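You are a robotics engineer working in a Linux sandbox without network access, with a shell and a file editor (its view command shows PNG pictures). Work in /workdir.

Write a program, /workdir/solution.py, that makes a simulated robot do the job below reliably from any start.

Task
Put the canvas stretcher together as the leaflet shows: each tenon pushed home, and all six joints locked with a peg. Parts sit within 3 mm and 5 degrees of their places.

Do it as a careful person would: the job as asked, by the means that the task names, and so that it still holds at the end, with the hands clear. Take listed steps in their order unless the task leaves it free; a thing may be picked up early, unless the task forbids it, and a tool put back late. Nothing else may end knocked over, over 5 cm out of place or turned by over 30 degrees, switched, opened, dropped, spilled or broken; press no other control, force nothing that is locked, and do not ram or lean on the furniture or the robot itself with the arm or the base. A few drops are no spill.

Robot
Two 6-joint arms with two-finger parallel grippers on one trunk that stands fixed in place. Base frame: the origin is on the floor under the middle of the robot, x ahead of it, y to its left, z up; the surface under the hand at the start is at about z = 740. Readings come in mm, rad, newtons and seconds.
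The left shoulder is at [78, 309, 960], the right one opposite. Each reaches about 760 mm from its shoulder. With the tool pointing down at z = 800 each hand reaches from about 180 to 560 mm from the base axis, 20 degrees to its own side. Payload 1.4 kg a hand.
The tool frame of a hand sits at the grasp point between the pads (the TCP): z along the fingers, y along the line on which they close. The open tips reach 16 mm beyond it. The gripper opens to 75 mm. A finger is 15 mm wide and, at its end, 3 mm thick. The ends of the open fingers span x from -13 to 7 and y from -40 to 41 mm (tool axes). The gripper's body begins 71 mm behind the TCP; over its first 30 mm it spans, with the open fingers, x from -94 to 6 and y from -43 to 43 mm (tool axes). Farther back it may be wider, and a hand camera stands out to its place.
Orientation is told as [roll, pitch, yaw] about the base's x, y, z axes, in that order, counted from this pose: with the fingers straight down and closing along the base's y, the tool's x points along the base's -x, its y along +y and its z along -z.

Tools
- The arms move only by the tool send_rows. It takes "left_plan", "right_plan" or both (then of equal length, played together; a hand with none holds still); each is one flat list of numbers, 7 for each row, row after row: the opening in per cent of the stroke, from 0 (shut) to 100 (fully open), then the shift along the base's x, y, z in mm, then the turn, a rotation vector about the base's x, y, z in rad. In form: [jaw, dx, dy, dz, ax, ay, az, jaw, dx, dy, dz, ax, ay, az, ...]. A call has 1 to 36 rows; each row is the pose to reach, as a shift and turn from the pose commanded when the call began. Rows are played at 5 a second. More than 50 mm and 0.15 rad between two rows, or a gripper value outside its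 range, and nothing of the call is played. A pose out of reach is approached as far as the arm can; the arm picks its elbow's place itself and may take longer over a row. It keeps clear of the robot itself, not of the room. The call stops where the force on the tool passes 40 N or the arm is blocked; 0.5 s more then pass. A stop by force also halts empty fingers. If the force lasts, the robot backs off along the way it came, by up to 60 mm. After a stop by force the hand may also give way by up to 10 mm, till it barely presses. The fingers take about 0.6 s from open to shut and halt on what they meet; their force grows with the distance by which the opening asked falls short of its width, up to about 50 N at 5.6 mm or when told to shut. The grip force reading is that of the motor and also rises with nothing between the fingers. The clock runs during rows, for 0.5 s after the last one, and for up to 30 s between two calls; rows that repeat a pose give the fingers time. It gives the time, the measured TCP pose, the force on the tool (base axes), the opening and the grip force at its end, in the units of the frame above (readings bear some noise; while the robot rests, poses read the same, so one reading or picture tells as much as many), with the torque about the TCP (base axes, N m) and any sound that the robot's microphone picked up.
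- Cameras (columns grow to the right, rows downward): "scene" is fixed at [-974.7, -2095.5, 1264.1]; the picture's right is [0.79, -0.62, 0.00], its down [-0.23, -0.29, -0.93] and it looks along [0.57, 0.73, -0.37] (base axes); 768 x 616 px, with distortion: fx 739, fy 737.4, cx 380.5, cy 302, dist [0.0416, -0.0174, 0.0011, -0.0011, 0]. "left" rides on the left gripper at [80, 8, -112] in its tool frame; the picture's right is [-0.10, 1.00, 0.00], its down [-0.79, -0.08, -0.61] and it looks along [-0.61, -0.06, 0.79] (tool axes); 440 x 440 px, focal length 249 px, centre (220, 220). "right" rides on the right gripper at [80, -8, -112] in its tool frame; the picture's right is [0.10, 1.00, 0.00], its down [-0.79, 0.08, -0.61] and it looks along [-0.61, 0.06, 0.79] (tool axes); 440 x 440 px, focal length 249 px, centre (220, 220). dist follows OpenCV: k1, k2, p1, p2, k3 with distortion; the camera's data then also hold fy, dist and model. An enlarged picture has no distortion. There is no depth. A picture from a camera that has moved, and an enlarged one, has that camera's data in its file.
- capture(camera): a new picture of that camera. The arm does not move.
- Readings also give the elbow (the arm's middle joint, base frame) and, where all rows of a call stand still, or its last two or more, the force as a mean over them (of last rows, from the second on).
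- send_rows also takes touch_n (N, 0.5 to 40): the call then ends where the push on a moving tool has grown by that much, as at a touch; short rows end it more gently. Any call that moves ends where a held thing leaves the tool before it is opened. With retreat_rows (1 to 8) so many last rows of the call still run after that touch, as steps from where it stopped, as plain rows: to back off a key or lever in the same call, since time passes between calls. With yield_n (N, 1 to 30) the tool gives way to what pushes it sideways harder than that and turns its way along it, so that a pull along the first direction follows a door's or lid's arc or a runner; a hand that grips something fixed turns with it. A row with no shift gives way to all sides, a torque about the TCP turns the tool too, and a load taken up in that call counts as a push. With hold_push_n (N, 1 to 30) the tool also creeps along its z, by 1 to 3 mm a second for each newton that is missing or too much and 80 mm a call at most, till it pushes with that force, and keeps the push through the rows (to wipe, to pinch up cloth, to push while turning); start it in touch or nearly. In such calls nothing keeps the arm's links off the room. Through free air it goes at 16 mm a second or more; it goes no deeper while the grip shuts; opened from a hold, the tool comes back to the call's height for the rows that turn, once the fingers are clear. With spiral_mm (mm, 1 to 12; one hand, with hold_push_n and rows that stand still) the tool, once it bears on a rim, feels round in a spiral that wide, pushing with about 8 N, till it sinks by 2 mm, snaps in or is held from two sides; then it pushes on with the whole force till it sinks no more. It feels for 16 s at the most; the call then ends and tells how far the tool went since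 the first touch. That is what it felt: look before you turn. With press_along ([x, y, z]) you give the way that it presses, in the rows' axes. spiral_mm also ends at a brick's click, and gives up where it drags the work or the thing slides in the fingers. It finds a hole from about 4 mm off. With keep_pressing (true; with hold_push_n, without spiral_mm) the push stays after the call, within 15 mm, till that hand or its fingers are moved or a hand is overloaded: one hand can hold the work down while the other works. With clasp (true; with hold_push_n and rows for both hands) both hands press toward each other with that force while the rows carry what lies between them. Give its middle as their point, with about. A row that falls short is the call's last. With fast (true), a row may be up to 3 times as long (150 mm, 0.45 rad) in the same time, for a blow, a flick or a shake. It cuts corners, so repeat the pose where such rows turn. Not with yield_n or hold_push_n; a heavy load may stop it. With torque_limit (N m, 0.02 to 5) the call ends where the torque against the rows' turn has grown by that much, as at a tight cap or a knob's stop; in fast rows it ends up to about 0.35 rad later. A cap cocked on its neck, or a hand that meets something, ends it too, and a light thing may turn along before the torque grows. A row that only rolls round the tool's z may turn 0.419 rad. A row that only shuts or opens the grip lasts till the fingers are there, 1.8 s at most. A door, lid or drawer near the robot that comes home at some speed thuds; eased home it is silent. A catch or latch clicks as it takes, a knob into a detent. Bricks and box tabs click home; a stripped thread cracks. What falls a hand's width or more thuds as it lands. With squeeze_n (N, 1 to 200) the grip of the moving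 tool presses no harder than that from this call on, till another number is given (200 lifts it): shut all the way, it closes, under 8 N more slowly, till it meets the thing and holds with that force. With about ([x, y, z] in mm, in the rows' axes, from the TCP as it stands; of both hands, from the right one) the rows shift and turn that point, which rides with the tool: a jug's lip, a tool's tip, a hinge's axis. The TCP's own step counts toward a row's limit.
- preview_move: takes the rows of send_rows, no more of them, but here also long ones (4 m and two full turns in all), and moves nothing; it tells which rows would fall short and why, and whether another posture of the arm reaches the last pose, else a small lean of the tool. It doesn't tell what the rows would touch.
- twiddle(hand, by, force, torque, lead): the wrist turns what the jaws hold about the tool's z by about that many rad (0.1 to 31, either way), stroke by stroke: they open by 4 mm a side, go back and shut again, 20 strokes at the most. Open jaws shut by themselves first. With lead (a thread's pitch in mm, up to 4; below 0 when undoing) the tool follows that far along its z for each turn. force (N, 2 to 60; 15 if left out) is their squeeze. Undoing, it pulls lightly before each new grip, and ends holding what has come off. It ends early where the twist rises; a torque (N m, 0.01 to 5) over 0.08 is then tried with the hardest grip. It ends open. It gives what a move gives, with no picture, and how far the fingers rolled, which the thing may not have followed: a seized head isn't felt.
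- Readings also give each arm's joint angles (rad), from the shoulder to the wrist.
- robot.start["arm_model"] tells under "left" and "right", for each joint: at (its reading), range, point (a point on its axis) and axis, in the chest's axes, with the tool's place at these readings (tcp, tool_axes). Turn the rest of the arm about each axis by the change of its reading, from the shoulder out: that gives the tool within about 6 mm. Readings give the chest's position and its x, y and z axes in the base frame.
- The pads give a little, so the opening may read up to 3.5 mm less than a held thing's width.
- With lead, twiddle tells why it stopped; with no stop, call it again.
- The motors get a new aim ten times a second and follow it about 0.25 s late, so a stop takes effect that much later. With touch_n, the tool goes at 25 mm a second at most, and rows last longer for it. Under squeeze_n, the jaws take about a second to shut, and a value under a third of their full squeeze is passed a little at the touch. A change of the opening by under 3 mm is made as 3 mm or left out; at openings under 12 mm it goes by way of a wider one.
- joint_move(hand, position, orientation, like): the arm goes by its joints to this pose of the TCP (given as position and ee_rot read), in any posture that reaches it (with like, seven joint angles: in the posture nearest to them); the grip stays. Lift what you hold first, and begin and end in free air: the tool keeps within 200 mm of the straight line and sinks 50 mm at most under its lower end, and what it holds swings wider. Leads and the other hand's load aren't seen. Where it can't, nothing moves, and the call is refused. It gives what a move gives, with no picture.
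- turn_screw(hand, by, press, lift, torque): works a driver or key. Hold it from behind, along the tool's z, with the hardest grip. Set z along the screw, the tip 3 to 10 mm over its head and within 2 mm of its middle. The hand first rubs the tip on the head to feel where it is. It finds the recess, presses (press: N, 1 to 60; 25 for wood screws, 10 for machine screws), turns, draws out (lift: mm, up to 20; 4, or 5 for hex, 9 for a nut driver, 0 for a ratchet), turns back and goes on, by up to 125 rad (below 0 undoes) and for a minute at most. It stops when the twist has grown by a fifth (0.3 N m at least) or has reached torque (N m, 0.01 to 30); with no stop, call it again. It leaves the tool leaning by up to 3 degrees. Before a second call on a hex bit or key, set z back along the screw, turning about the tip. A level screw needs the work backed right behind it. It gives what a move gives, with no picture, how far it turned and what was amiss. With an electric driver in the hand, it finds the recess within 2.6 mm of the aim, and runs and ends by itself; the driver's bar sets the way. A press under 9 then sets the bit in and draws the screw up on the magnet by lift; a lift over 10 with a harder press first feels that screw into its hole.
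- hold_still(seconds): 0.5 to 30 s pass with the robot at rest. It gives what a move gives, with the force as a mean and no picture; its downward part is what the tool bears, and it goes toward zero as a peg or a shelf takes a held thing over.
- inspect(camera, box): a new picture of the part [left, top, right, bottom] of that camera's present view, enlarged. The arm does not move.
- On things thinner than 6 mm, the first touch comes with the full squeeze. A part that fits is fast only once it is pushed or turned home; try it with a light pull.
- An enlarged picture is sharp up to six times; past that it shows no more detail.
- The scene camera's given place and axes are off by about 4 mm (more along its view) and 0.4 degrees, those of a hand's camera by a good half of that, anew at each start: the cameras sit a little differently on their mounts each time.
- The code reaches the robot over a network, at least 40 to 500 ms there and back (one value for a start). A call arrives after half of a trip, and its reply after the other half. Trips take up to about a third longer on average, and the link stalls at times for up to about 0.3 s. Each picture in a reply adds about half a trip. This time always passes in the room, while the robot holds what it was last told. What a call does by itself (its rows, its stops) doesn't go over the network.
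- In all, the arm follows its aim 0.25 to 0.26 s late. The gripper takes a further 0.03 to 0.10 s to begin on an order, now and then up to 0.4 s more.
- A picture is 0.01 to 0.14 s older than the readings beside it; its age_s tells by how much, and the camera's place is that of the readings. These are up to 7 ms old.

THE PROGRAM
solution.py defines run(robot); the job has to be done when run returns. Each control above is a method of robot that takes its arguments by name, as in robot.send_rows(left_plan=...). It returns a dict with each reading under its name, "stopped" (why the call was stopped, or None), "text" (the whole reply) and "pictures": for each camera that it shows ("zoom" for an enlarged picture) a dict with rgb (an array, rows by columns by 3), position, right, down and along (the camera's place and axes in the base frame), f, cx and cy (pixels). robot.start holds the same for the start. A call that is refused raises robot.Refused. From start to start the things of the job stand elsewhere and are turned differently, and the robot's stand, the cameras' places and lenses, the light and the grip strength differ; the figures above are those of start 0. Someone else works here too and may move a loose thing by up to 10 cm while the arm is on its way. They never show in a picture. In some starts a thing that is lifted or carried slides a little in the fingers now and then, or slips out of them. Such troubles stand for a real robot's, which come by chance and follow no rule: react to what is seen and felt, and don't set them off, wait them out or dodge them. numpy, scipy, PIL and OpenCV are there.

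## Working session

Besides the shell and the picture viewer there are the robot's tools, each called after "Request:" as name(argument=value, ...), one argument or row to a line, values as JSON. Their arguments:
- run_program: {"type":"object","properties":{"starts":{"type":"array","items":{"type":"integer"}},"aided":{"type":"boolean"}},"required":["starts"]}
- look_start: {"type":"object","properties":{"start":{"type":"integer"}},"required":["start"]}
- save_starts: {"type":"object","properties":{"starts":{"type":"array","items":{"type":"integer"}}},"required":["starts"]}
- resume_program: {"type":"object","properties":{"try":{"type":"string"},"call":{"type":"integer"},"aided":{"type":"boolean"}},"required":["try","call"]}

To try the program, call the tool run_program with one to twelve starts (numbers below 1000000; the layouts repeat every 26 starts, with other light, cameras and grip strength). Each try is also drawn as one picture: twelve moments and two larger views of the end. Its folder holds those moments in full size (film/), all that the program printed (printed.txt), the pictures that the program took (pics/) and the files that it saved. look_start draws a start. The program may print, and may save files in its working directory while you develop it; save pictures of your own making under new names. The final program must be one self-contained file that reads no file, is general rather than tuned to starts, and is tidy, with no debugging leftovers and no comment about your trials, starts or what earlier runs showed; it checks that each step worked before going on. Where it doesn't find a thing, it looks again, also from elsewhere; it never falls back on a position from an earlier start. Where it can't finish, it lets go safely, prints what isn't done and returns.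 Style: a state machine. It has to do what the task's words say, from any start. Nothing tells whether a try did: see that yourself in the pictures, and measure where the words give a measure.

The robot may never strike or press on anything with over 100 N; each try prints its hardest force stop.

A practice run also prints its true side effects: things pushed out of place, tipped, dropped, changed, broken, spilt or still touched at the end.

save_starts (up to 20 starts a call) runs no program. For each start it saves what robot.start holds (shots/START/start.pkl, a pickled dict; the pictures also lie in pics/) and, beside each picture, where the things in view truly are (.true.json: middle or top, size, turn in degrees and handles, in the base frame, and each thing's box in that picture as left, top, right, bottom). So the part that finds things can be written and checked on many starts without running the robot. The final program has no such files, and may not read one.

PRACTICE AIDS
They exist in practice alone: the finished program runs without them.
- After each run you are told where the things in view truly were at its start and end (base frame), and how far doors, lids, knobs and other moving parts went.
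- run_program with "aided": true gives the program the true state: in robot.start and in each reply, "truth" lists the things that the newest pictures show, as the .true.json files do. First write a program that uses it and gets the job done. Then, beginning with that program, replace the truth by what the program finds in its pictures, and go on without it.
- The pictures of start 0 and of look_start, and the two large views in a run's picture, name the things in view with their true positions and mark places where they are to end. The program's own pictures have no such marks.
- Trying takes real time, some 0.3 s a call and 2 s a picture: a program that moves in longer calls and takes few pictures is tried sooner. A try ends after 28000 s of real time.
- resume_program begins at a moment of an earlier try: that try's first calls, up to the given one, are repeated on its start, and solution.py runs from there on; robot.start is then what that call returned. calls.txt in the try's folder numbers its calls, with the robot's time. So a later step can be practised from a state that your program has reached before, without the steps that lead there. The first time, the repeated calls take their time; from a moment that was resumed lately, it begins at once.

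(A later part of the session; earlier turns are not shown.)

```bash
cd /workdir && ls && ls dev && wc -l dev/p*.py && cat dev/build.sh && cat dev/p5_plan.py
```

```text
__pycache__
cand1.py
cand2.py
dev
dev_bak1
dev_bak2
dev_bak3
dev_bak4
dev_bak5
dev_bak6
dev_bak7
dev_bak8
pics
runs
shots
solution.py
start0
base.py
bright.py
bright2.py
build.sh
calib.py
dbg.py
declip.py
ed.py
hooks.py
kin.py
lint.py
mont.py
off1.py
off2.py
old
ov.py
p1_geom.py
p2_vision.py
p3_world.py
p4_arm.py
p5_plan.py
p6_skills.py
p7_job.py
pegmap.py
pegs.sh
resume.sh
seg.sh
stat.sh
sum.sh
vis0.py
x1.py
x10.py
x2.py
x3.py
x4.py
x5.py
x6.py
x7.py
x8.py
x9.py
xh.py
   142 dev/p1_geom.py
   334 dev/p2_vision.py
   302 dev/p3_world.py
   178 dev/p4_arm.py
   283 dev/p5_plan.py
   389 dev/p6_skills.py
   314 dev/p7_job.py
    36 dev/pegmap.py
  1978 total
#!/bin/bash
cd /workdir; cat dev/p[1-9]_*.py "$@" > solution.py; python3 -m py_compile solution.py
# ---------------------------------------------------------------- joints, room and routes

LIFT = 50.0                         # at this height a bar clears the others and their pegs
STAND_OFF = TENON + 12              # the gap at which a part waits before its mortises
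JAMMED = 8.0                        # a tenon that a push leaves this far out has caught on something
GRIP_Z = 10.5                       # of the tool over the middle of a bar
MIDDLE = (480, 0)                   # both arms reach well round here
TILTS = (10, 16, 22, 28, 34, 40)
RIGHTING_TILT = 52                  # a hand that sets a peg in at this tilt can have picked it up lying

Grip = namedtuple("Grip", "arm hold cost")      # hold is the tool's pose in the frame of the gripped part
Leg = namedtuple("Leg", "grip goal")
Lock = namedtuple("Lock", "member peg home")


def seat(T, index, gap=0.0):
    """The pose of a member in a mortise of a long bar that lies at T."""
    return T @ flat(MORTISES[index], HOME + gap, 0, 90)


def facing(member, bar):
    """The half turn, or none, after which the x of a member points away from a long bar."""
    return flat(yaw=0 if member.pose[:3, 0] @ bar.pose[:3, 1] > 0 else 180)


def holding(arm, T, index, height=0.0, aside=0.0):
    """The pose at which shut fingers hold down a long bar at T, beside a mortise; None if that is off the bar."""
    x = MORTISES[index] - 100 * arm.sign
    if abs(x) > 110:
        return None
    return T @ hand_pose((x - aside * arm.sign, 0, 9 + height), 90 - 90 * arm.sign, 35) @ flat(*-TIP)


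def viewpoint(arms, place, spot, yaw, swing):
    """The arm and the pose that most easily show a place at a spot of the view, facing within a swing of the yaw."""
    options = [(arm, hand_pose(place, yaw + aside, tilt) @ flat(0.6 * back, 0, -0.8 * back) @ flat(*-np.array(spot)),
                abs(aside) / 30 + abs(tilt - 20) / 40 + back / 40)
               for arm, aside, tilt, back in product(arms, range(-swing, swing + 1, 15), range(0, 41, 10), (0, 40, 80))]
    arm, T, _ = min(options, key=lambda o: o[0].strain(o[1]) + distance(o[0].pose, o[1]) / 1000 + o[2])
    return (arm, T) if arm.strain(T) < np.inf else (None, None)


def connected(part, links):
    parts = [part]
    for known in parts:
        parts += [b for link in links for a, b in (link, link[::-1]) if a is known and b and b not in parts]
    return parts


@lru_cache
def hand_points(gap):
    """Points on the fingers, and a little outside the hand's body and camera."""
    fingers = [np.linspace(a, b, 8) for hull in finger_hulls(gap) for a, b in combinations(hull[:5], 2)]
    rims = [(x, 47, -62) for x in range(-103, -60, 10)] + [(-103, 47, z) for z in (-75, -90, -105)]
    rims += [(-64, gap / 2 + 8, z) for z in (-36, -50)]
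    rims += [(x, 30, -96 - 1.3 * (x - 100)) for x in (80, 90, 100, 110, 121)]
    return np.vstack(fingers + [np.linspace((x, -y, z), (x, y, z), 9) for x, y, z in rims])


def footprint(body):
    """Points round a body at half height, in the frame of its first part."""
    return np.vstack([apply(inverse(body[0].pose) @ part.pose, part.shape.points[::5]) for part in body]) * [1, 1, 0]


class Kit:
    """The parts, how they are joined, and where there is room for them."""

    def __init__(self, world):
        self.world, self.board = world, world.add("board")
        self.longs = [world.add("long bar") for _ in range(2)]
        self.members = [world.add(kind) for kind in ("short bar", "short bar", "brace")]
        self.pegs = [world.add("peg") for _ in range(6)]
        self.locks = {}                         # by long bar and mortise

    @staticmethod
    def gap(member, bar, index):
        """How far a member is from home in a mortise; endless unless it is lined up."""
        T = inverse(bar.pose) @ member.pose
        lined_up = abs(T[0, 3] - MORTISES[index]) < 12 and abs(T[0, 0]) < 0.1 and T[1, 3] > HOME - 8
        return T[1, 3] - HOME if lined_up else np.inf

    def member_in(self, bar, index):
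        return next((member for member in self.members if self.gap(member, bar, index) < TENON - 4), None)

    def widest_gap(self, bar):
        return max(min(self.gap(member, bar, index) for member in self.members) for index in range(3))

    def peg_in(self, part, index):
        for peg in self.pegs:
            x, y, z = peg.place - part.hole(index)
            if peg.standing and np.hypot(x, y) < 4 and -4 < z < SHANK - 3:
                return peg
        return None

    def lock(self, bar, index):
        member = self.member_in(bar, index)
        self.locks[bar, index] = Lock(member, self.peg_in(bar, index), seat(flat(), index) @ facing(member, bar))

    def body(self, part, without=None):
        """The part and all that is stuck together with it."""
        links = [(bar, self.member_in(bar, i)) for bar in self.longs for i in range(3)]
        links += [(base, self.peg_in(base, i))
                  for base in self.longs + [self.board] for i in range(len(base.shape.holes))]
        return connected(part, [link for link in links if link[0] is not without])

    def load(self, part):
        """The body that a part belongs to, beginning with the part to carry it by: the brace, if that is in it."""
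        return self.body(self.members[2] if self.members[2] in self.body(part) else part)

    def units(self):
        """The parts, grouped by what is locked together."""
        links, units = [(bar, part) for (bar, _), lock in self.locks.items() for part in lock[:2]], []
        for part in self.world.parts:
            if not any(part in unit for unit in units):
                units.append(connected(part, links))
        return units

    def tighten(self, root):
        """Believes all that is locked to a part to be where the joints have it, give or take their play."""
        known, play = [root], spread(0.3, 0.6, 0, 0.5 if root.holder else 0)
        for base in known:
            for (bar, index), (member, peg, home) in self.locks.items():
                for a, b, T in ((bar, member, home), (member, bar, inverse(home)),
                                (bar, peg, flat(*bar.shape.holes[index]) @ UPRIGHT)):
                    if a is base and b not in known:
                        self.world.attach(b, a, T)
                        self.world.loosen([b], play, bar.hole(index))
                        known.append(b)

    def in_the_way(self, points, ignored, margin):
        """The parts that come within a margin of these points, sideways."""
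        return [part for part in self.world.parts if part not in ignored and not part.lost
                and part.shape.holds(apply(inverse(part.pose), points), margin * np.hypot(*part.pose[:2, :3])).any()]

    def overhang(self, points, allowed):
        """How far the points stand out over the board, beyond what is allowed at the edge next to the robot."""
        x, y, _ = apply(inverse(self.board.pose), points).T
        return max(0, -x.min() - allowed - BOARD_HALF[0], x.max() - BOARD_HALF[0], np.abs(y).max() - BOARD_HALF[1])

    def work_place(self):
        """For a long bar: along the board's near edge, midway between the arms, the mortises facing away."""
        middle = apply(inverse(self.board.pose), (self.board.place[0] - BOARD_HALF[0], 0, 0))[1]
        return self.board.pose @ flat(34 - BOARD_HALF[0], middle, 9, -90)

    def grips(self, body):
        """Ways to hold a body by its first part, round its centre of mass; a lying peg by its head or its ends."""
        if body[0].kind == "peg":
            return [Grip(arm, hand_pose((-1.5 if yaw % 180 else 7.5, 0, -1.5), yaw, tilt) @ flat(*-PAD) @ flat(offset),
                         abs(offset) / 6 + abs(tilt - 20) / 40 + yaw % 180 / 90)
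                    for arm, offset, yaw, tilt in product(self.world.arms, (-3, 0, 3), range(0, 360, 90), TILTS)]
        weights = [part.shape.blocks[0].half.prod() for part in body]
        balance = apply(inverse(body[0].pose), np.average([part.place for part in body], 0, weights))[0]
        return [Grip(arm, hand_pose((balance + offset, 0, GRIP_Z), flip, tilt), abs(offset) / 60 + abs(tilt - 20) / 40)
                for arm, offset, flip, tilt in product(self.world.arms, (-50, -30, -15, 0, 15, 30, 50), (0, 180), TILTS)
                if abs(balance + offset) < body[0].shape.blocks[0].half[0] - 20]

    def pushing_grip(self, member, bar, index):
        """A grip close to the tenon, for an arm whose fellow can hold the long bar meanwhile; None if out of reach."""
        grips = [Grip(arm, facing(member, bar) @ hand_pose((-55, 0, GRIP_Z), 0, tilt), abs(tilt - 16) / 40)
                 for arm, tilt in product(self.world.arms, TILTS) if holding(arm.other, bar.pose, index) is not None]
        costs = [grip.cost + grip.arm.strain(member.pose @ grip.hold)
                 + grip.arm.other.strain(holding(grip.arm.other, bar.pose, index)) for grip in grips]
        return grips[np.argmin(costs)] if min(costs) < np.inf else None

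    def costs(self, body, grips, T):
        """How awkward each grip is with the body at T; endless if out of reach or if the fingers have no room."""
        costs = np.array([grip.cost + grip.arm.strain(T @ grip.hold) for grip in grips])
        first, margin = body[0], body[0].shape.slack / 6
        others = [part for part in self.world.parts if part not in body[1:]]
        for i in np.flatnonzero(costs < np.inf):
            points = apply(grips[i].hold, hand_points(first.opening(first.pose @ grips[i].hold)))
            if (apply(T, points)[:, 2].min() < BENCH_TOP or self.in_the_way(apply(T, points), body, margin)
                    or self.in_the_way(apply(first.pose, points), others, margin)):
                costs[i] = np.inf
        return costs

    def way(self, body, grip, a, b):
        """Tool poses that carry a body from over a to over b within reach and over the board, or None."""
        points, held = footprint(body), inverse(grip.hold)
        allowed = self.overhang(apply(a, points), 100)
        a, b = (shifted(T @ grip.hold, UP * LIFT) for T in (a, b))
        inward = pose(a[:3, :3], (a[:3, 3] + b[:3, 3]) / 2 - [50, 0, 0])
        for corners in ([], [pose(b[:3, :3], a[:3, 3])], [pose(a[:3, :3], b[:3, 3])],
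                        [inward, pose(b[:3, :3], inward[:3, 3])]):
            poses = [T for start, end in zip([a] + corners, corners + [b]) for T in line(start, end)]
            if grip.arm.reaches(poses) and all(self.overhang(apply(T @ held, points), 100) <= allowed
                                               for T in poses[len(poses) // 4:]):
                return corners + [b]
        return None

    def best_leg(self, body, grips, costs, a, b):
        for i in np.argsort(costs)[:6]:
            if costs[i] < np.inf and self.way(body, grips[i], a, b) is not None:
                return costs[i], grips[i]
        return np.inf, None

    def free_places(self, body):
        """Poses on the board at which a body has room, the nearest to both arms first. A peg may lie on a short bar."""
        points = footprint(body)
        places = [self.board.pose @ flat(x, y, body[0].shape.height - BOARD_TOP, yaw)
                  for x, y, yaw in product(range(-120, 81, 40), range(-280, 281, 40), range(0, 360, 30))]
        if body[0].kind == "peg":
            places += [bar.pose @ flat(x, 0, 9 + HEAD, yaw) @ flat(-7) for bar in self.members[:2]
                       for x, yaw in product(range(-60, 61, 30), range(0, 360, 30))]
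        for T in sorted(places, key=lambda T: np.linalg.norm(T[:2, 3] - MIDDLE)):
            if not self.overhang(apply(T, points), 50) and not self.in_the_way(apply(T, points), body, 12):
                yield T

    def aside(self, body, *tests):
        """A leg that brings a body to a free place; the place passes the earliest of the tests that any can."""
        here, grips = body[0].pose, self.grips(body)
        at_start, least, leg = self.costs(body, grips, here), np.inf, None
        for test in tests if at_start.min() < np.inf else ():
            for T in filter(test, self.free_places(body)):
                cost, grip = self.best_leg(body, grips, at_start + self.costs(body, grips, T), here, T)
                if cost < least - 0.2:
                    least, leg = cost, Leg(grip, T)
                if least < at_start.min() + 2:
                    break
            if leg:
                return leg
        raise Setback(f"no way to put the {body[0].kind} aside")

    def elbow_room(self, body):
        """For a body that lies too close to others for the fingers: the shift that helps most."""
        points, peg = apply(body[0].pose, footprint(body)), body[0].kind == "peg"

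        def crowding(shift):
            near = sum(len(self.in_the_way(piece + shift, body, margin))
                       for piece in np.array_split(points, 8) for margin in (0, 7, 14, 21))
            remote = np.linalg.norm((body[0].place + shift)[:2] - MIDDLE)
            return near + remote / 100 + (0 if peg else self.overhang(points + shift, 50))

        return min(((body[0].level @ flat(yaw=yaw))[:3, 1] * way
                    for yaw in range(0, 360, 45 if peg else 180) for way in (16, 28)), key=crowding)

    def route(self, body, goals):
        """The first leg of the easiest way to bring a body to one of the goals, by way of stop-overs if need be."""
        here, grips = body[0].pose, self.grips(body)
        at_goals = [(goal, self.costs(body, grips, goal)) for goal in goals]

        def last_leg(T):
            at_start = self.costs(body, grips, T)
            return min(((*self.best_leg(body, grips, at_start + costs, T, goal), goal) for goal, costs in at_goals),
                       key=lambda leg: leg[0])

        cost, grip, goal = last_leg(here)
        legs = [(cost, Leg(grip, goal))]
        if cost > 3.5:
            at_start = self.costs(body, grips, here)
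            for T in self.free_places(body):
                second = last_leg(T)[0]
                if second < np.inf:
                    first, grip = self.best_leg(body, grips, at_start + self.costs(body, grips, T), here, T)
                    legs += [(1 + max(first, second) + min(first, second) / 4, Leg(grip, T))] if grip else []
                if len(legs) > 12:
                    break
        cost, leg = min(legs, key=lambda item: item[0])
        if cost == np.inf:
            raise Setback(f"no way to move the {body[0].kind}")
        return leg

    def upright(self, peg, grip, place):
        """How awkward it is to hold a peg upright at a place, and the pose for it: being round, it may face any way."""
        poses = {yaw: flat(*place, yaw) @ UPRIGHT for yaw in range(-70, 71, 10)}
        options = [(self.costs([peg], [grip], T)[0] + abs(yaw) / 200, T) for yaw, T in poses.items()]
        return min(options, key=lambda option: option[0])

    def peg_grips(self, peg, target):
        """The grips by which a peg can be set in at a place, with what they cost there."""
        grips = [Grip(arm, inverse(UPRIGHT) @ hand_pose((0, 0, 8.5 + (tilt > 45)), 0, tilt) @ flat(*-PAD), tilt / 60)
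                 for arm, tilt in product(self.world.arms, (RIGHTING_TILT, *(TILTS if peg.standing else ())))]
        return [grip._replace(cost=grip.cost + self.upright(peg, grip, target)[0]) for grip in grips]

    def next_peg(self, index):
        """A stray peg first; else one from the rack, the farther back the nearer the hole is to the rack."""
        in_rack = sorted(self.body(self.board)[1:], key=lambda peg: peg.place[0])
        stray = [peg for peg in self.pegs if self.body(peg) == [peg]]
        if not stray + in_rack:
            raise Setback("no peg is left")
        return stray[0] if stray else in_rack[(index * (len(in_rack) - 1) + 1) // 2]
```

```bash
cd /workdir && cat dev/p6_skills.py
```

```text
# ---------------------------------------------------------------- what the hands and their cameras can do

DRIFT = spread(0.15, 0.06)                                                  # of a part, from one picture to the next
SLIP = np.diag(np.r_[1.5, 0.15, 1.0, np.radians([0.3, 1.0, 0.3])] ** 2)     # of a thing in the fingers, in tool axes
FLAT_ON = 2.0                                                               # N that keep a sliding part on the board
CLOSE_UP, OVERVIEW, AFAR = (50, 0, 48), (0, 0, 130), (-190, 0, 270)         # spots in a hand's view, in the tool frame


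class Hands:
    def __init__(self, robot):
        self.world = World()
        self.arms = [Arm(robot, self.world, side) for side in ("right", "left")]
        self.kit = Kit(self.world)
        self.taken_at = None                    # the tool's pose at the last grip
        self.handled = []                       # the body that was touched last

    # -------- looking

    def doubted(self, needed):
        """The units that the last picture speaks against; a glimpse is enough only for those that are needed."""
        return [unit for unit in self.kit.units() if self.world.contradicted(unit, 12 if set(unit) & set(needed) else 35)]

    def look(self, arm, needed=(), centre=None, zoom=1.0):
        """Brings the beliefs up to date with a new picture; the needed parts have to be where they were believed."""
        world, picture = self.world, arm.picture(centre, zoom)
        for part in world.parts:
            world.loosen([part], DRIFT)
        before = world.snapshot()
        world.fit(arm, picture)
        if self.doubted(needed):
            world.restore(before)
            self.sort_out(arm, picture, needed)
        for part in needed:
            if part.lost:
                raise Setback(f"the {part.kind} is not where it was")
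        return picture

    def sort_out(self, arm, picture, needed):
        """Takes the bearings from the board alone; parts that then are not found close by count as lost."""
        world, board = self.world, self.kit.board
        before = world.snapshot()
        world.fit(arm, picture, [part for part in world.parts if part is not board])
        if world.contradicted([board]):
            world.restore(before)
            if picture.zoom > 1.1 or not world.find_flat(arm, picture, [board]):
                world.fit(arm, picture, world.parts)
        for unit in self.doubted(needed):
            part = unit[0]
            if part.holder is not None:
                self.slipped(part.holder, 3)
            elif part is not board:
                world.loosen(unit if part.kind == "peg" else self.kit.body(part), spread(4, 1.5))
                world.loosen(unit, spread(1.5, 0.5))
            self.kit.tighten(part)
        before = world.snapshot()
        world.fit(arm, picture, [board])
        lost = [part for unit in self.doubted(needed) for part in unit if part is not board and part.holder is None]
        if lost:
            world.restore(before)
            for part in lost:
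                part.lost = True
            world.fit(arm, picture, [board])

    def slipped(self, arm, size=1.0):
        axes = both_axes(arm.pose[:3, :3])
        self.world.loosen(arm.held, size ** 2 * axes @ SLIP @ axes.T, apply(arm.pose, PAD))

    def servo(self, arm, goal, watch, tolerance=np.inf, tries=4):
        """Moves and watches in turn till the tool is at goal(), which follows the beliefs. Tells how far off it ends."""
        for attempt in range(tries):
            arm.settle(goal(), trust=0.5 if attempt else 0.9)
            watch()
            step = step_between(arm.pose, goal())
            miss = np.linalg.norm(step[:3] * [1, 1, 0.6]) + 60 * np.linalg.norm(step[3:])
            if miss < tolerance:
                break
        return miss

    def view(self, place, spot, yaw=0.0):
        """Brings the camera of one of the hands over a place, facing about that way, and returns the arm."""
        arm, T = viewpoint(self.arms, place, spot, yaw, 90)
        if arm is None:
            raise Setback("a place is out of sight")
        self.park(arm.other)
        arm.travel(T, jaw=FULL_GAP)
        return arm

    def measure_peg(self, arm, peg, bar, index):
        """Looks closely at a peg in its hole, and tells how far it stands out."""
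        self.look(arm, [bar, peg])
        self.world.pin(peg, bar, index, max(0, peg.place[2] - bar.hole(index)[2]))
        self.world.loosen([peg], spread(0.3, 0, 2))
        self.look(arm, [bar, peg], peg.place, 3.5)
        return peg.place[2] - bar.hole(index)[2]

    def measure_seam(self, arm, bar, index):
        """Looks closely at a joint; the member's gap is the width of the dark line at its shoulder."""
        member = self.kit.member_in(bar, index)
        self.look(arm, [bar, member])
        picture = self.look(arm, [bar, member], bar.hole(index) + 14 * bar.pose[:3, 1], 3)
        ys, xs = np.arange(17, 28, 0.1), MORTISES[index] + np.linspace(-9, 9, 40)
        grid = np.stack(np.broadcast_arrays(xs[:, None], ys[None], 9.0), -1)
        pixels = picture.project(apply(inverse(arm.camera) @ bar.pose, grid))
        brightness = picture.sample(pixels)[..., 2].mean(0)
        slope = brightness[4:] - brightness[:-4]
        fall = slope[:45].argmin()
        rise = fall + slope[fall:].argmax()
        believed = self.kit.gap(member, bar, index)
        if believed < JAMMED and picture.shows(pixels).all() and min(-slope[fall], slope[rise]) > 0.02:
            return max(0.0, (rise - fall) * 0.1 - 0.5)
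        return believed

    # -------- taking and leaving

    def park(self, arm, yaw=0):
        rest = hand_pose((330, 380 * arm.sign, 900), yaw, 10)
        if distance(arm.pose, rest) > 60:
            arm.travel(rest)

    def take(self, grip, body, squeeze=FIRM):
        arm, part = grip.arm, body[0]
        watch = partial(self.look, arm, [part])

        def tool(height):
            return shifted(part.pose @ grip.hold @ flat(0, -arm.off_centre), UP * height)

        self.park(arm.other)
        arm.travel(tool(60), jaw=part.opening(tool(0)))
        watch()
        self.servo(arm, lambda: tool(26), watch, 5)
        if self.servo(arm, lambda: tool(0.5), watch, 2.5) > 4:
            raise Setback(f"the hand does not get to the {part.kind}")
        arm.set_jaw(0, squeeze)
        self.taken_at, self.handled = arm.pose, body
        if not arm.pinches(part):
            raise Setback(f"the {part.kind} is not between the fingers")
        swing = spread(1.5, 5, 0.5, 2) if part.kind == "peg" else spread(1.5, 1.5, 0.5, 0.7)
        self.world.loosen(body, spread(0.5, 0) if part.standing else swing, arm.place)
        for piece in body:
            self.world.set_holder(piece, arm)
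        self.kit.tighten(part)
        self.look(arm, [part])
        if len(body) == 1 and part.kind != "peg":
            arm.off_centre = apply(part.T, apply(inverse(part.T), PAD) * [1, 0, 1])[1].clip(-4, 4)

    def check_hold(self, arm, part):
        if not arm.pinches(part):
            raise Setback(f"the {part.kind} has slipped out")
        self.slipped(arm)
        self.kit.tighten(part)
        self.look(arm, [part])

    def let_go(self, arm):
        body, arm.sag = self.handled if arm.held else [], np.zeros(6)
        arm.move(arm.pose)
        arm.set_jaw(body[0].opening(arm.pose) if body else min(arm.gap + 18, FULL_GAP))
        if body:
            if body[0].kind == "peg":
                self.world.set_holder(body[0], None)
            else:
                self.world.lay_flat(body)
            self.world.loosen(body, spread(1.5, 0.7), arm.place)
            self.kit.tighten(body[0])

    def withdraw(self, arm, height=55):
        arm.move(shifted(arm.pose, UP * height))

    def carry(self, body, leg):
        """Takes a body and holds it over the end of the leg."""
        arm, part = leg.grip.arm, body[0]
        way = self.kit.way(body, leg.grip, part.pose, leg.goal)
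        self.take(leg.grip, body)
        arm.settle(shifted(arm.pose, UP * LIFT))
        self.check_hold(arm, part)
        arm.move(*way, pace=20)
        self.check_hold(arm, part)

    def set_down(self, arm, part, goal):
        def tool(height):
            return shifted(goal, UP * height) @ inverse(part.T)

        self.servo(arm, lambda: tool(14), partial(self.look, arm, [part]), 5, tries=2)
        arm.creep([tool(height) for height in np.linspace(12, -2, 8)])
        self.let_go(arm)
        self.withdraw(arm)
        self.look(arm, [part])

    def rake(self, body, start, end, force):
        """Draws shut fingertips from one point to another, pressing down; the body has to be looked for afterwards."""
        def tools(yaw, tilt):
            return [hand_pose(point, yaw, tilt) @ flat(*-TIP) for point in np.linspace(start, end, 16)]

        options = [(arm, tools(yaw, tilt), tilt / 40) for arm, yaw, tilt in product(self.arms, range(-60, 61, 30), TILTS)]
        options = [(arm, poses, cost + max(map(arm.strain, poses[::5]))) for arm, poses, cost in options
                   if not self.kit.in_the_way(np.vstack([apply(T, hand_points(0)) for T in poses]), body, 3)]
        arm, poses, cost = min(options, key=lambda option: option[2], default=(None, None, np.inf))
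        if cost == np.inf:
            raise Setback(f"no room to shift the {body[0].kind}")
        self.park(arm.other)
        arm.travel(shifted(poses[0], UP * 60), jaw=0)
        self.look(arm)
        self.servo(arm, lambda: shifted(poses[0], UP * 20), partial(self.look, arm), 3, tries=3)
        self.handled, way = body, (end - start) / np.linalg.norm(end - start)
        arm.creep([shifted(poses[0], UP * height) for height in np.linspace(18, -9, 12).clip(0)],
                  np.outer(np.linspace(-1.5, 1, 12).clip(0), -force * UP))
        for friction in (0.4, 0.8, 1.2):
            ahead = [T for T in poses if (T[:3, 3] - arm.place) @ way > 0]
            if len(ahead) > 3:
                arm.creep(ahead, [force * (friction * way - UP)] * len(ahead))
        arm.ease_off()
        self.withdraw(arm)
        change = flat(*(end - start) / 2)
        self.world.put(body, change @ body[0].level, spread(0, 0))
        for part in body:
            part.lost = True

    def free(self, arm):
        """Leaves what the hand holds where it is safe, and takes the hand up."""
        body = self.handled if arm.held else []
        if body and arm.gap < 5:
            self.world.lay_flat(body)
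            for part in body:
                part.lost = True
        elif body and len(self.kit.body(body[0])) == len(body) and arm.place[2] > self.taken_at[2, 3] + 8:
            if not (body[0].standing and self.rack_peg(arm, body[0])):
                over = shifted(self.taken_at, UP * LIFT)
                arm.move(shifted(arm.pose, UP * max(0, over[2, 3] - arm.place[2])), over, pace=20)
                arm.move(self.taken_at, pace=6)
        if arm.held or arm.jaw == 0 and arm.gap > 3:
            self.let_go(arm)
        if arm.place[2] < SAFE_Z - 10:
            self.withdraw(arm, SAFE_Z - arm.place[2])

    # -------- joining

    @contextmanager
    def holding_down(self, arm, bar, index):
        """Keeps a long bar pressed onto the board for the while."""
        def tool(height, aside=0.0):
            return holding(arm, bar.pose, index, height, aside)

        watch = partial(self.look, arm, [bar])
        arm.travel(tool(60, 120), jaw=0)
        try:
            arm.move(tool(45, 25))
            watch()
            self.servo(arm, lambda: tool(14), watch, 4, tries=3)
            arm.move(tool(-1), pace=3)
            list(arm.press(tool(0), TIP, -UP, (4, 10, 17)))
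            yield
        finally:
            arm.ease_off()
            arm.move(*(shifted(arm.pose, (0, aside * arm.sign, up)) for aside, up in ((0, 15), (25, 45), (120, 65))))

    def join(self, grip, member, bar, index):
        """Slides a member along the board into a mortise, in a light grip that lets it line up by itself."""
        world, kit = self.world, self.kit
        body, flip = kit.body(member, bar), facing(member, bar)
        arm, beside = grip.arm, [part for part in kit.body(bar) if part not in body]

        def tool(gap, aside=0.0):
            return seat(bar.pose, index, gap) @ flat(0, aside, -0.7) @ flip @ inverse(member.T)

        def watch(pushed=0.2):
            world.loosen(beside, spread(2.5 * pushed, 1.2 * pushed), bar.place)
            for unit in kit.units():
                if unit[0] in beside:
                    world.loosen(unit, spread(0.7 * pushed, 0.2 * pushed))
            self.slipped(arm, 0.2 + pushed / 2)
            kit.tighten(member)
            for eye in (arm.other, arm):
                self.look(eye, [bar, member])
            return kit.gap(member, bar, index)

        def push(gaps, force, aside=0.0):
            rise = np.clip((min(TENON, gaps[0] + 1) - gaps) / 6 + (np.arange(len(gaps)) - 12).clip(0) / 4, 0, 1)
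            forces = np.outer(0.4 * FLAT_ON + force * rise, -bar.pose[:3, 1]) - FLAT_ON * UP
            arm.creep([tool(gap, aside) for gap in gaps], forces)
            return watch(1)

        def push_home(gap, force):
            return push(np.r_[np.linspace(gap, 0, 12), np.zeros(8)], force)

        def enter(aside):
            self.servo(arm, lambda: tool(TENON + 6, aside), watch, 1.3, tries=3)
            gap = push(np.linspace(TENON + 5, TENON - 10, 16), 2, aside)
            return push_home(gap, 2.5) if gap < TENON - 4 else gap

        def draw_back(gap):
            """Pulls, and turns against any skew meanwhile, since that wedges tenons like a drawer."""
            skew, arm.sag = step_between(tool(gap), arm.pose), np.zeros(6)
            poses = [nudged(tool(back), -1.5 * skew) for back in np.linspace(gap, TENON + 6, 14)]
            arm.creep(poses, [2 * bar.pose[:3, 1]] * 14)
            return watch(1)

        self.take(grip, body, LIGHT)
        with self.holding_down(arm.other, bar, index):
            gap = watch(1)
            gap = push_home(gap, 2.5) if gap < JAMMED else gap
            for aside in (0, -1.3, 1.3, -2.6, 2.6, 0):
                gap = enter(aside) if gap > TENON else gap
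                if gap < JAMMED:
                    break
                gap = draw_back(gap) if gap < TENON + 3 else gap
            else:
                arm.ease_off()
                raise Setback(f"the {member.kind} does not go into its mortise")
            for force in (3, 4, 5):
                gap = push_home(gap, force) if 0.6 < gap < JAMMED else gap
            arm.ease_off()
            self.let_go(arm)
        self.withdraw(arm)

    # -------- pegging

    def take_peg(self, peg, grips):
        """Takes a peg by the easiest of the grips and returns the arm, or None if none of them serves where it is."""
        if peg.standing:
            options = [(*self.kit.upright(peg, grip, peg.place), grip) for grip in grips]
        else:
            options = [(cost, peg.pose, grip) for cost, grip in zip(self.kit.costs([peg], grips, peg.pose), grips)]
        cost, T, grip = min(options, key=lambda option: option[0])
        if cost == np.inf:
            return None
        peg.T = T
        self.take(grip, [peg])
        return grip.arm

    def lift_peg(self, arm, peg):
        arm.move(shifted(arm.pose, UP * 24), pace=4)
        arm.settle(shifted(arm.pose, UP * 20))
        self.check_hold(arm, peg)

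    def insert_peg(self, arm, peg, part, index):
        """Sets a held peg into a hole, with the other hand watching from the side. Tells whether it went in."""
        _, over = self.kit.upright(peg, Grip(arm, inverse(peg.T), 0), part.hole(index))
        eye, lookout = viewpoint([arm.other], part.hole(index), AFAR, 75 * arm.sign, 30)

        def tool(height):
            return pose(over[:3, :3], part.hole(index) + UP * height) @ inverse(peg.T)

        def watch():
            self.watch_peg(arm, peg, part, index)
            if eye:
                self.look(eye, [], part.hole(index) + UP * 12, 6)

        arm.travel(tool(50), pace=25)
        if eye:
            eye.travel(lookout, jaw=FULL_GAP)
            self.look(eye)
        self.check_hold(arm, peg)
        self.servo(arm, lambda: tool(SHANK + 16), watch)
        for _ in range(4):
            self.servo(arm, lambda: tool(SHANK + 6), watch, 1.2, tries=4)
            arm.creep([tool(height) for height in np.linspace(SHANK + 5, 4, 14)])
            if self.watch_peg(arm, peg, part, index) < SHANK - 3:
                return self.drive_peg(arm, peg, part, index, tool(0))
        arm.move(tool(SHANK + 16), pace=4)
        return False

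    def watch_peg(self, arm, peg, part, index):
        self.slipped(arm, 0.1)
        self.look(arm, [part, peg], part.hole(index) + UP * 8, 2.5)
        return peg.place[2] - part.hole(index)[2]

    def drive_peg(self, arm, peg, part, index, goal):
        """Presses a held peg home and lets go of it; one that does not go is drawn out again. Tells which it was."""
        for _ in arm.press(goal, PAD, -UP, (4, 8, 12, 17, 22)):
            height = self.watch_peg(arm, peg, part, index)
            if height < 0.5:
                break
        arm.ease_off()
        if height > 5:
            arm.move(shifted(goal, UP * (SHANK + 16)), pace=4)
            return False
        self.let_go(arm)
        self.world.loosen([part] if part is self.kit.board else self.kit.body(part), spread(0.7, 0.3), peg.place)
        self.world.pin(peg, part, index, max(0, height))
        self.world.loosen([peg], spread(0.3, 0, 1))
        self.withdraw(arm, 35)
        return True

    def rack_peg(self, arm, peg):
        """Tries to put a held peg back into the rack."""
        kit, grip = self.kit, Grip(arm, inverse(peg.T), 0)
        empty = [index for index in range(6) if not kit.peg_in(kit.board, index)]
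        cost, index = min((kit.upright(peg, grip, kit.board.hole(index))[0], index) for index in empty)
        return cost < np.inf and self.insert_peg(arm, peg, kit.board, index)
```

```bash
cd /workdir && cat dev/p7_job.py
```

```text
# ---------------------------------------------------------------- the job

# x, y, z, yaw and tilt of the left hand, round by round; the right hand mirrors them
ROUNDS = (((430, 330, 920, 0, 0), (450, 170, 915, -10, 5), (440, 10, 900, -25, 12)),
          ((500, 260, 910, 15, 10), (510, 90, 900, -15, 20), (400, 420, 940, -20, 8)),
          ((300, 480, 930, 10, 0), (280, 260, 930, -10, 0), (300, 60, 930, -40, 0), (520, 480, 910, 10, 15)))
HOME_WITHIN = 1.3
DRAWN_UP = 2.5                      # a peg closes a gap this wide by itself
AT_WORK = 45                        # a long bar this near to the work place is in good reach of both arms
FOUND = 0.22                        # the share of its edges by which a fallen part is recognised
MAX_SETBACKS = 10                   # in a row, with no joint locked in between
MAX_STATES = 300


class Job:
    """The state machine: each state does one thing and returns the next state."""

    def __init__(self, robot):
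        self.robot, self.hands = robot, Hands(robot)
        self.world, self.kit = self.hands.world, self.hands.kit
        self.first = self.second = None         # the long bars, in the order of the leaflet
        self.seams = {}                         # the gaps measured since parts were last joined, by long bar and mortise
        self.tries = Counter()                  # by joint, peg or lost part
        self.setbacks, self.inspected = 0, False

    def run(self):
        state = self.survey
        for _ in range(MAX_STATES):
            try:
                state = state()
            except (Setback, self.robot.Refused, ValueError) as setback:
                print("Setback:", setback)
                self.setbacks += 1
                state = self.recover if self.setbacks < MAX_SETBACKS else None
            if state is None:
                break
        self.finish()

    # -------- finding things

    def lost(self):
        """The units that are lost, the one last touched first."""
        units = [unit for unit in self.kit.units() if unit[0].lost]
        return sorted(units, key=lambda unit: unit[0] not in self.hands.handled)

    def distrust(self, parts):
        """Has the joints of these parts checked anew; a fall can shake a peg out."""
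        self.kit.locks = {joint: lock for joint, lock in self.kit.locks.items() if joint[0] not in parts}
        self.seams.clear()

    def search(self, arm, not_flat=None):
        """Takes a picture and looks in it for all that is lost. Returns the edges that are left over."""
        world, kit, picture = self.world, self.kit, self.hands.look(arm)
        if kit.board.lost and world.find_flat(arm, picture, [kit.board]):
            for index, peg in enumerate(kit.pegs):
                world.pin(peg, kit.board, index)
        if kit.board.lost:
            return None
        for unit in self.lost():
            if unit[0].kind != "peg" and unit[0] is not not_flat and world.find_flat(arm, picture, unit):
                self.distrust(unit)
        left_over = StrayEdges(picture, arm.camera, world.edges.pixels[world.good])
        for spot in world.peg_spots(arm, picture):
            pegs = [peg for peg, *others in self.lost() if peg.kind == "peg"]
            if pegs:
                nearest = min(pegs, key=lambda peg: np.linalg.norm(peg.place - spot))
                world.find_peg(arm, arm.picture(spot, 3.5), nearest, spot)
        return left_over

    def survey(self):
        """Looks all over the bench, from somewhat other places after each setback."""
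        change = np.sin(self.setbacks * np.arange(1, 6)) ** 2 * (-35, 45, 0, 12, 8)
        for views in ROUNDS:
            for arm in self.hands.arms:
                self.hands.park(arm.other)
                for x, y, z, yaw, tilt in views + change:
                    arm.travel(hand_pose((x, y * arm.sign, z), yaw * arm.sign, tilt), jaw=FULL_GAP)
                    self.search(arm)
            if not self.lost():
                return self.choose
        raise Setback("not found: " + ", ".join(unit[0].kind for unit in self.lost()))

    def seek(self, unit):
        """Looks from three sides at where a unit was last; it may have fallen onto something.

        What gets lost again and again may only seem to lie flat, so every third search does without that guess."""
        part, views = unit[0], []
        self.tries[part] += 1
        change = self.tries[part] % 3 - 1
        for yaw in (0, -50, 50):
            arm = self.hands.view(part.place, np.add(OVERVIEW, (40 * change, 0, 0)), yaw + 15 * change)
            views.append(self.search(arm, part if change < 0 else None))
            if not part.lost:
                return self.choose
        self.distrust(unit)
        joined = unit + self.kit.body(part)
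        relief = Relief([other for other in self.world.parts if other.seen and other not in joined])
        for doubt in (25, 45, 70) if part.kind != "peg" else ():
            T, score = self.world.find_fallen(unit, relief, views, doubt)
            if score > FOUND:
                self.world.put(unit, T, spread(2, 1, 1.5, 1.5))
                return self.choose
        return self.survey

    # -------- choosing the step

    def choose(self):
        """Picks the first step of the leaflet that is not done."""
        kit, work_place = self.kit, self.kit.work_place()
        for unit in self.lost():
            return partial(self.seek, unit) if unit[0].seen else self.survey
        for part, *_ in kit.units():
            kit.tighten(part)
        for part, *_ in sorted(kit.units(), key=lambda unit: -unit[0].place[2]):
            if part.kind == "peg":
                if part.pose[2, 0] < -0.7:
                    return partial(self.topple, [part])
            elif distance(part.pose, part.level) > 5:
                return partial(self.topple if part.pose[2, 2] < 0.96 else self.rescue, kit.load(part))
        self.first, self.second = sorted(kit.longs, key=lambda bar: (
            -sum(((bar, i) in kit.locks) + (kit.member_in(bar, i) is not None) for i in range(3)),
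            distance(bar.pose, work_place)))
        for bar in (self.first, self.second):
            empty = [index for index in (0, 2, 1) if kit.member_in(bar, index) is None]
            unlocked = [index for index in (2, 1, 0) if (bar, index) not in kit.locks]
            if not unlocked:
                continue
            for index in unlocked:
                if index not in empty and kit.peg_in(bar, index):
                    return partial(self.check_peg, bar, index)
            if bar is self.second and kit.widest_gap(bar) > JAMMED:
                return self.bring_together
            if empty and distance(bar.pose, work_place) > (15 if len(empty) == 3 else AT_WORK):
                return partial(self.lay, bar, [work_place])
            if empty:
                return partial(self.bring_member, bar, empty[0])
            for joint in [(bar, index) for index in unlocked]:
                if joint not in self.seams:
                    return partial(self.check_seam, *joint)
                allowed = HOME_WITHIN + 0.4 * max(0, self.tries[joint] - 1)
                if self.seams[joint] > min(allowed if distance(bar.pose, work_place) < AT_WORK else np.inf, DRAWN_UP):
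                    return partial(self.fit, kit.member_in(*joint), *joint)
            return partial(self.lock, bar, unlocked[0])
        return None if self.inspected else self.inspect

    # -------- moving things

    def move(self, body, leg):
        self.hands.carry(body, leg)
        self.hands.set_down(leg.grip.arm, body[0], leg.goal)
        return self.choose

    def topple(self, body):
        """Sweeps across what leans or stands on edge, so that it falls flat."""
        part = body[0]
        floor = apply(part.pose, part.shape.points)[:, 2].min()
        middle = np.r_[part.place[:2], floor + 23]
        way = self.kit.elbow_room(body) if part.pose[2, 2] < 0.3 else part.pose[:3, 2] * (1, 1, 0)
        way /= np.linalg.norm(way)
        self.hands.rake(body, middle - 32 * way, middle + 35 * way, 0)
        return self.choose

    def freeing(self, body):
        """The state that draws a body away from its neighbours, if they leave the fingers no room."""
        if self.kit.costs(body, self.kit.grips(body), body[0].pose).min() < np.inf:
            return None
        return partial(self.drag, body, self.kit.elbow_room(body))

    def drag(self, body, shift):
        """Draws a bar along by its top, a peg by the near slope of its head."""
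        if body[0].kind == "peg":
            start, force = apply(body[0].pose, (7, 0, 5)) - 4 * shift / np.linalg.norm(shift), 1
        else:
            start, force = apply(body[0].pose, UP * 9), 6
        self.hands.rake(body, start, start + shift, force)
        return self.choose

    def rescue(self, body):
        """Has a body that does not lie flat on the board laid in a free place."""
        return self.freeing(body) or partial(self.move, body, self.kit.aside(body, lambda T: True))

    def clearing(self, body, goal):
        """The state that clears away what lies where a body is to go, if anything does."""
        taken = apply(goal, footprint(body))
        for part in self.kit.in_the_way(taken, body + self.kit.body(self.kit.board), 6):
            blocker = self.kit.load(part)
            tree, points = cKDTree(taken), footprint(blocker)
            return self.freeing(blocker) or partial(
                self.move, blocker, self.kit.aside(blocker, lambda T: tree.query(apply(T, points))[0].min() > 30))
        return None

    def lay(self, part, goals):
        body = self.kit.load(part)
        goals = [T @ inverse(part.pose) @ body[0].pose for T in goals]
        return (self.clearing(body, goals[0]) or self.freeing(body)
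                or partial(self.move, body, self.kit.route(body, goals)))

    # -------- the steps of the leaflet

    def bring_member(self, bar, index):
        """Has a member laid in front of its mortise."""
        kit = self.kit
        goals = [seat(bar.pose, index, STAND_OFF) @ flat(yaw=yaw) for yaw in (0, 180)]
        loose = [member for member in (kit.members[2:] if index == 1 else kit.members[:2]) if bar not in kit.body(member)]
        member = min(loose, key=lambda member: min(distance(member.pose, T, 20) for T in goals))
        if kit.gap(member, bar, index) < STAND_OFF + 15:
            return partial(self.fit, member, bar, index)
        return partial(self.lay, member, goals)

    def bring_together(self):
        """Has the half frame turned round, and the second long bar laid in front of its tenons."""
        kit, brace, bar = self.kit, self.kit.members[2], self.second
        waiting = seat(flat(), 1, STAND_OFF) @ flat(yaw=180) @ facing(brace, self.first)
        if bar not in kit.body(brace):
            if distance(brace.pose, kit.work_place() @ waiting) > 30:
                return partial(self.lay, brace, [kit.work_place() @ waiting])
            if kit.gap(brace, bar, 1) > STAND_OFF + 15:
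                return partial(self.lay, bar, [brace.pose @ inverse(waiting)])
        return partial(self.fit, brace, bar, 1)

    def fit(self, member, bar, index):
        grip = self.kit.pushing_grip(member, bar, index)
        if grip is None:
            return partial(self.lay, bar, [self.kit.work_place()])
        self.seams.clear()
        self.hands.join(grip, member, bar, index)
        self.tries[bar, index] += 1
        return partial(self.check_seam, bar, index)

    def check_seam(self, bar, index):
        if self.kit.member_in(bar, index) is not None:
            arm = self.hands.view(bar.hole(index), CLOSE_UP, yaw_of(bar.pose) % 180 - 90)
            self.seams[bar, index] = self.hands.measure_seam(arm, bar, index)
        return self.choose

    def lock(self, bar, index):
        """Sets a peg into a joint; one that lies where it can't be picked up for that is laid elsewhere first."""
        def handy(T):
            return all(kit.costs([peg], grips, T @ flat(x, y, 0, y)).min() < 3.5 for x, y in product((-6, 6), repeat=2))

        kit, hands, peg = self.kit, self.hands, self.kit.next_peg(index)
        grips = kit.peg_grips(peg, bar.hole(index))
        arm = hands.take_peg(peg, grips)
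        if arm is not None:
            hands.lift_peg(arm, peg)
            return self.pegged(hands.insert_peg(arm, peg, bar, index), bar, index)
        hole_too_far = peg.standing or min(grip.cost for grip in grips) == np.inf
        if hole_too_far and distance(bar.pose, kit.work_place()) > AT_WORK:
            return partial(self.lay, bar, [kit.work_place()])
        if kit.body(peg) != [peg]:
            raise Setback("no arm reaches both a peg and its hole")
        if peg.standing:
            return partial(self.topple, [peg])
        return self.freeing([peg]) or partial(
            self.move, [peg], kit.aside([peg], handy, lambda T: distance(T, peg.pose, 0) > 30))

    def pegged(self, went_in, bar, index):
        if not went_in:
            self.seams[bar, index] = np.inf     # the member is to get another push
            raise Setback("a peg does not go in")
        return self.choose

    def check_peg(self, bar, index):
        peg = self.kit.peg_in(bar, index)
        height = self.hands.measure_peg(self.hands.view(bar.hole(index), CLOSE_UP), peg, bar, index)
        if height > min(HOME_WITHIN + 0.5 * self.tries[peg], 2.6):
            return partial(self.press_peg, peg, bar, index)
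        self.kit.lock(bar, index)
        self.setbacks = 0
        return self.choose

    def press_peg(self, peg, bar, index):
        self.tries[peg] += 1
        arm = self.hands.take_peg(peg, self.kit.peg_grips(peg, peg.place))
        if arm is None:
            raise Setback("a peg that stands out is out of reach")
        goal = shifted(arm.pose, bar.hole(index) - peg.place)
        return self.pegged(self.hands.drive_peg(arm, peg, bar, index, goal), bar, index)

    def inspect(self):
        """Has the pegs of the first long bar checked once more, since they have been carried about."""
        self.distrust([max(self.kit.longs, key=lambda bar: bar.place[0])])
        self.inspected = True
        return self.choose

    # -------- setbacks and the end

    def recover(self):
        """Frees both hands, the empty one first."""
        for arm in sorted(self.hands.arms, key=lambda arm: len(arm.held)):
            self.hands.free(arm)
        return self.choose

    def rest(self):
        """Takes both hands to their sides, facing the work."""
        self.recover()
        for arm in self.hands.arms:
            self.hands.park(arm, -45 * arm.sign)

    def finish(self):
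        """Takes the hands away, and tells what is left to do."""
        for _ in range(3):
            with suppress(Setback, self.robot.Refused):
                self.rest()
                break
        joints = [(bar, index) for bar in self.kit.longs for index in range(3) if (bar, index) not in self.kit.locks]
        apart = sum(self.seams.get(joint, np.inf) > HOME_WITHIN for joint in joints)
        print(f"Not done: {len(joints)} joints have no peg pressed home, and {apart} of them are not known to be closed."
              if joints else "Done: all six joints are closed and locked.")


def run(robot):
    Job(robot).run()
```

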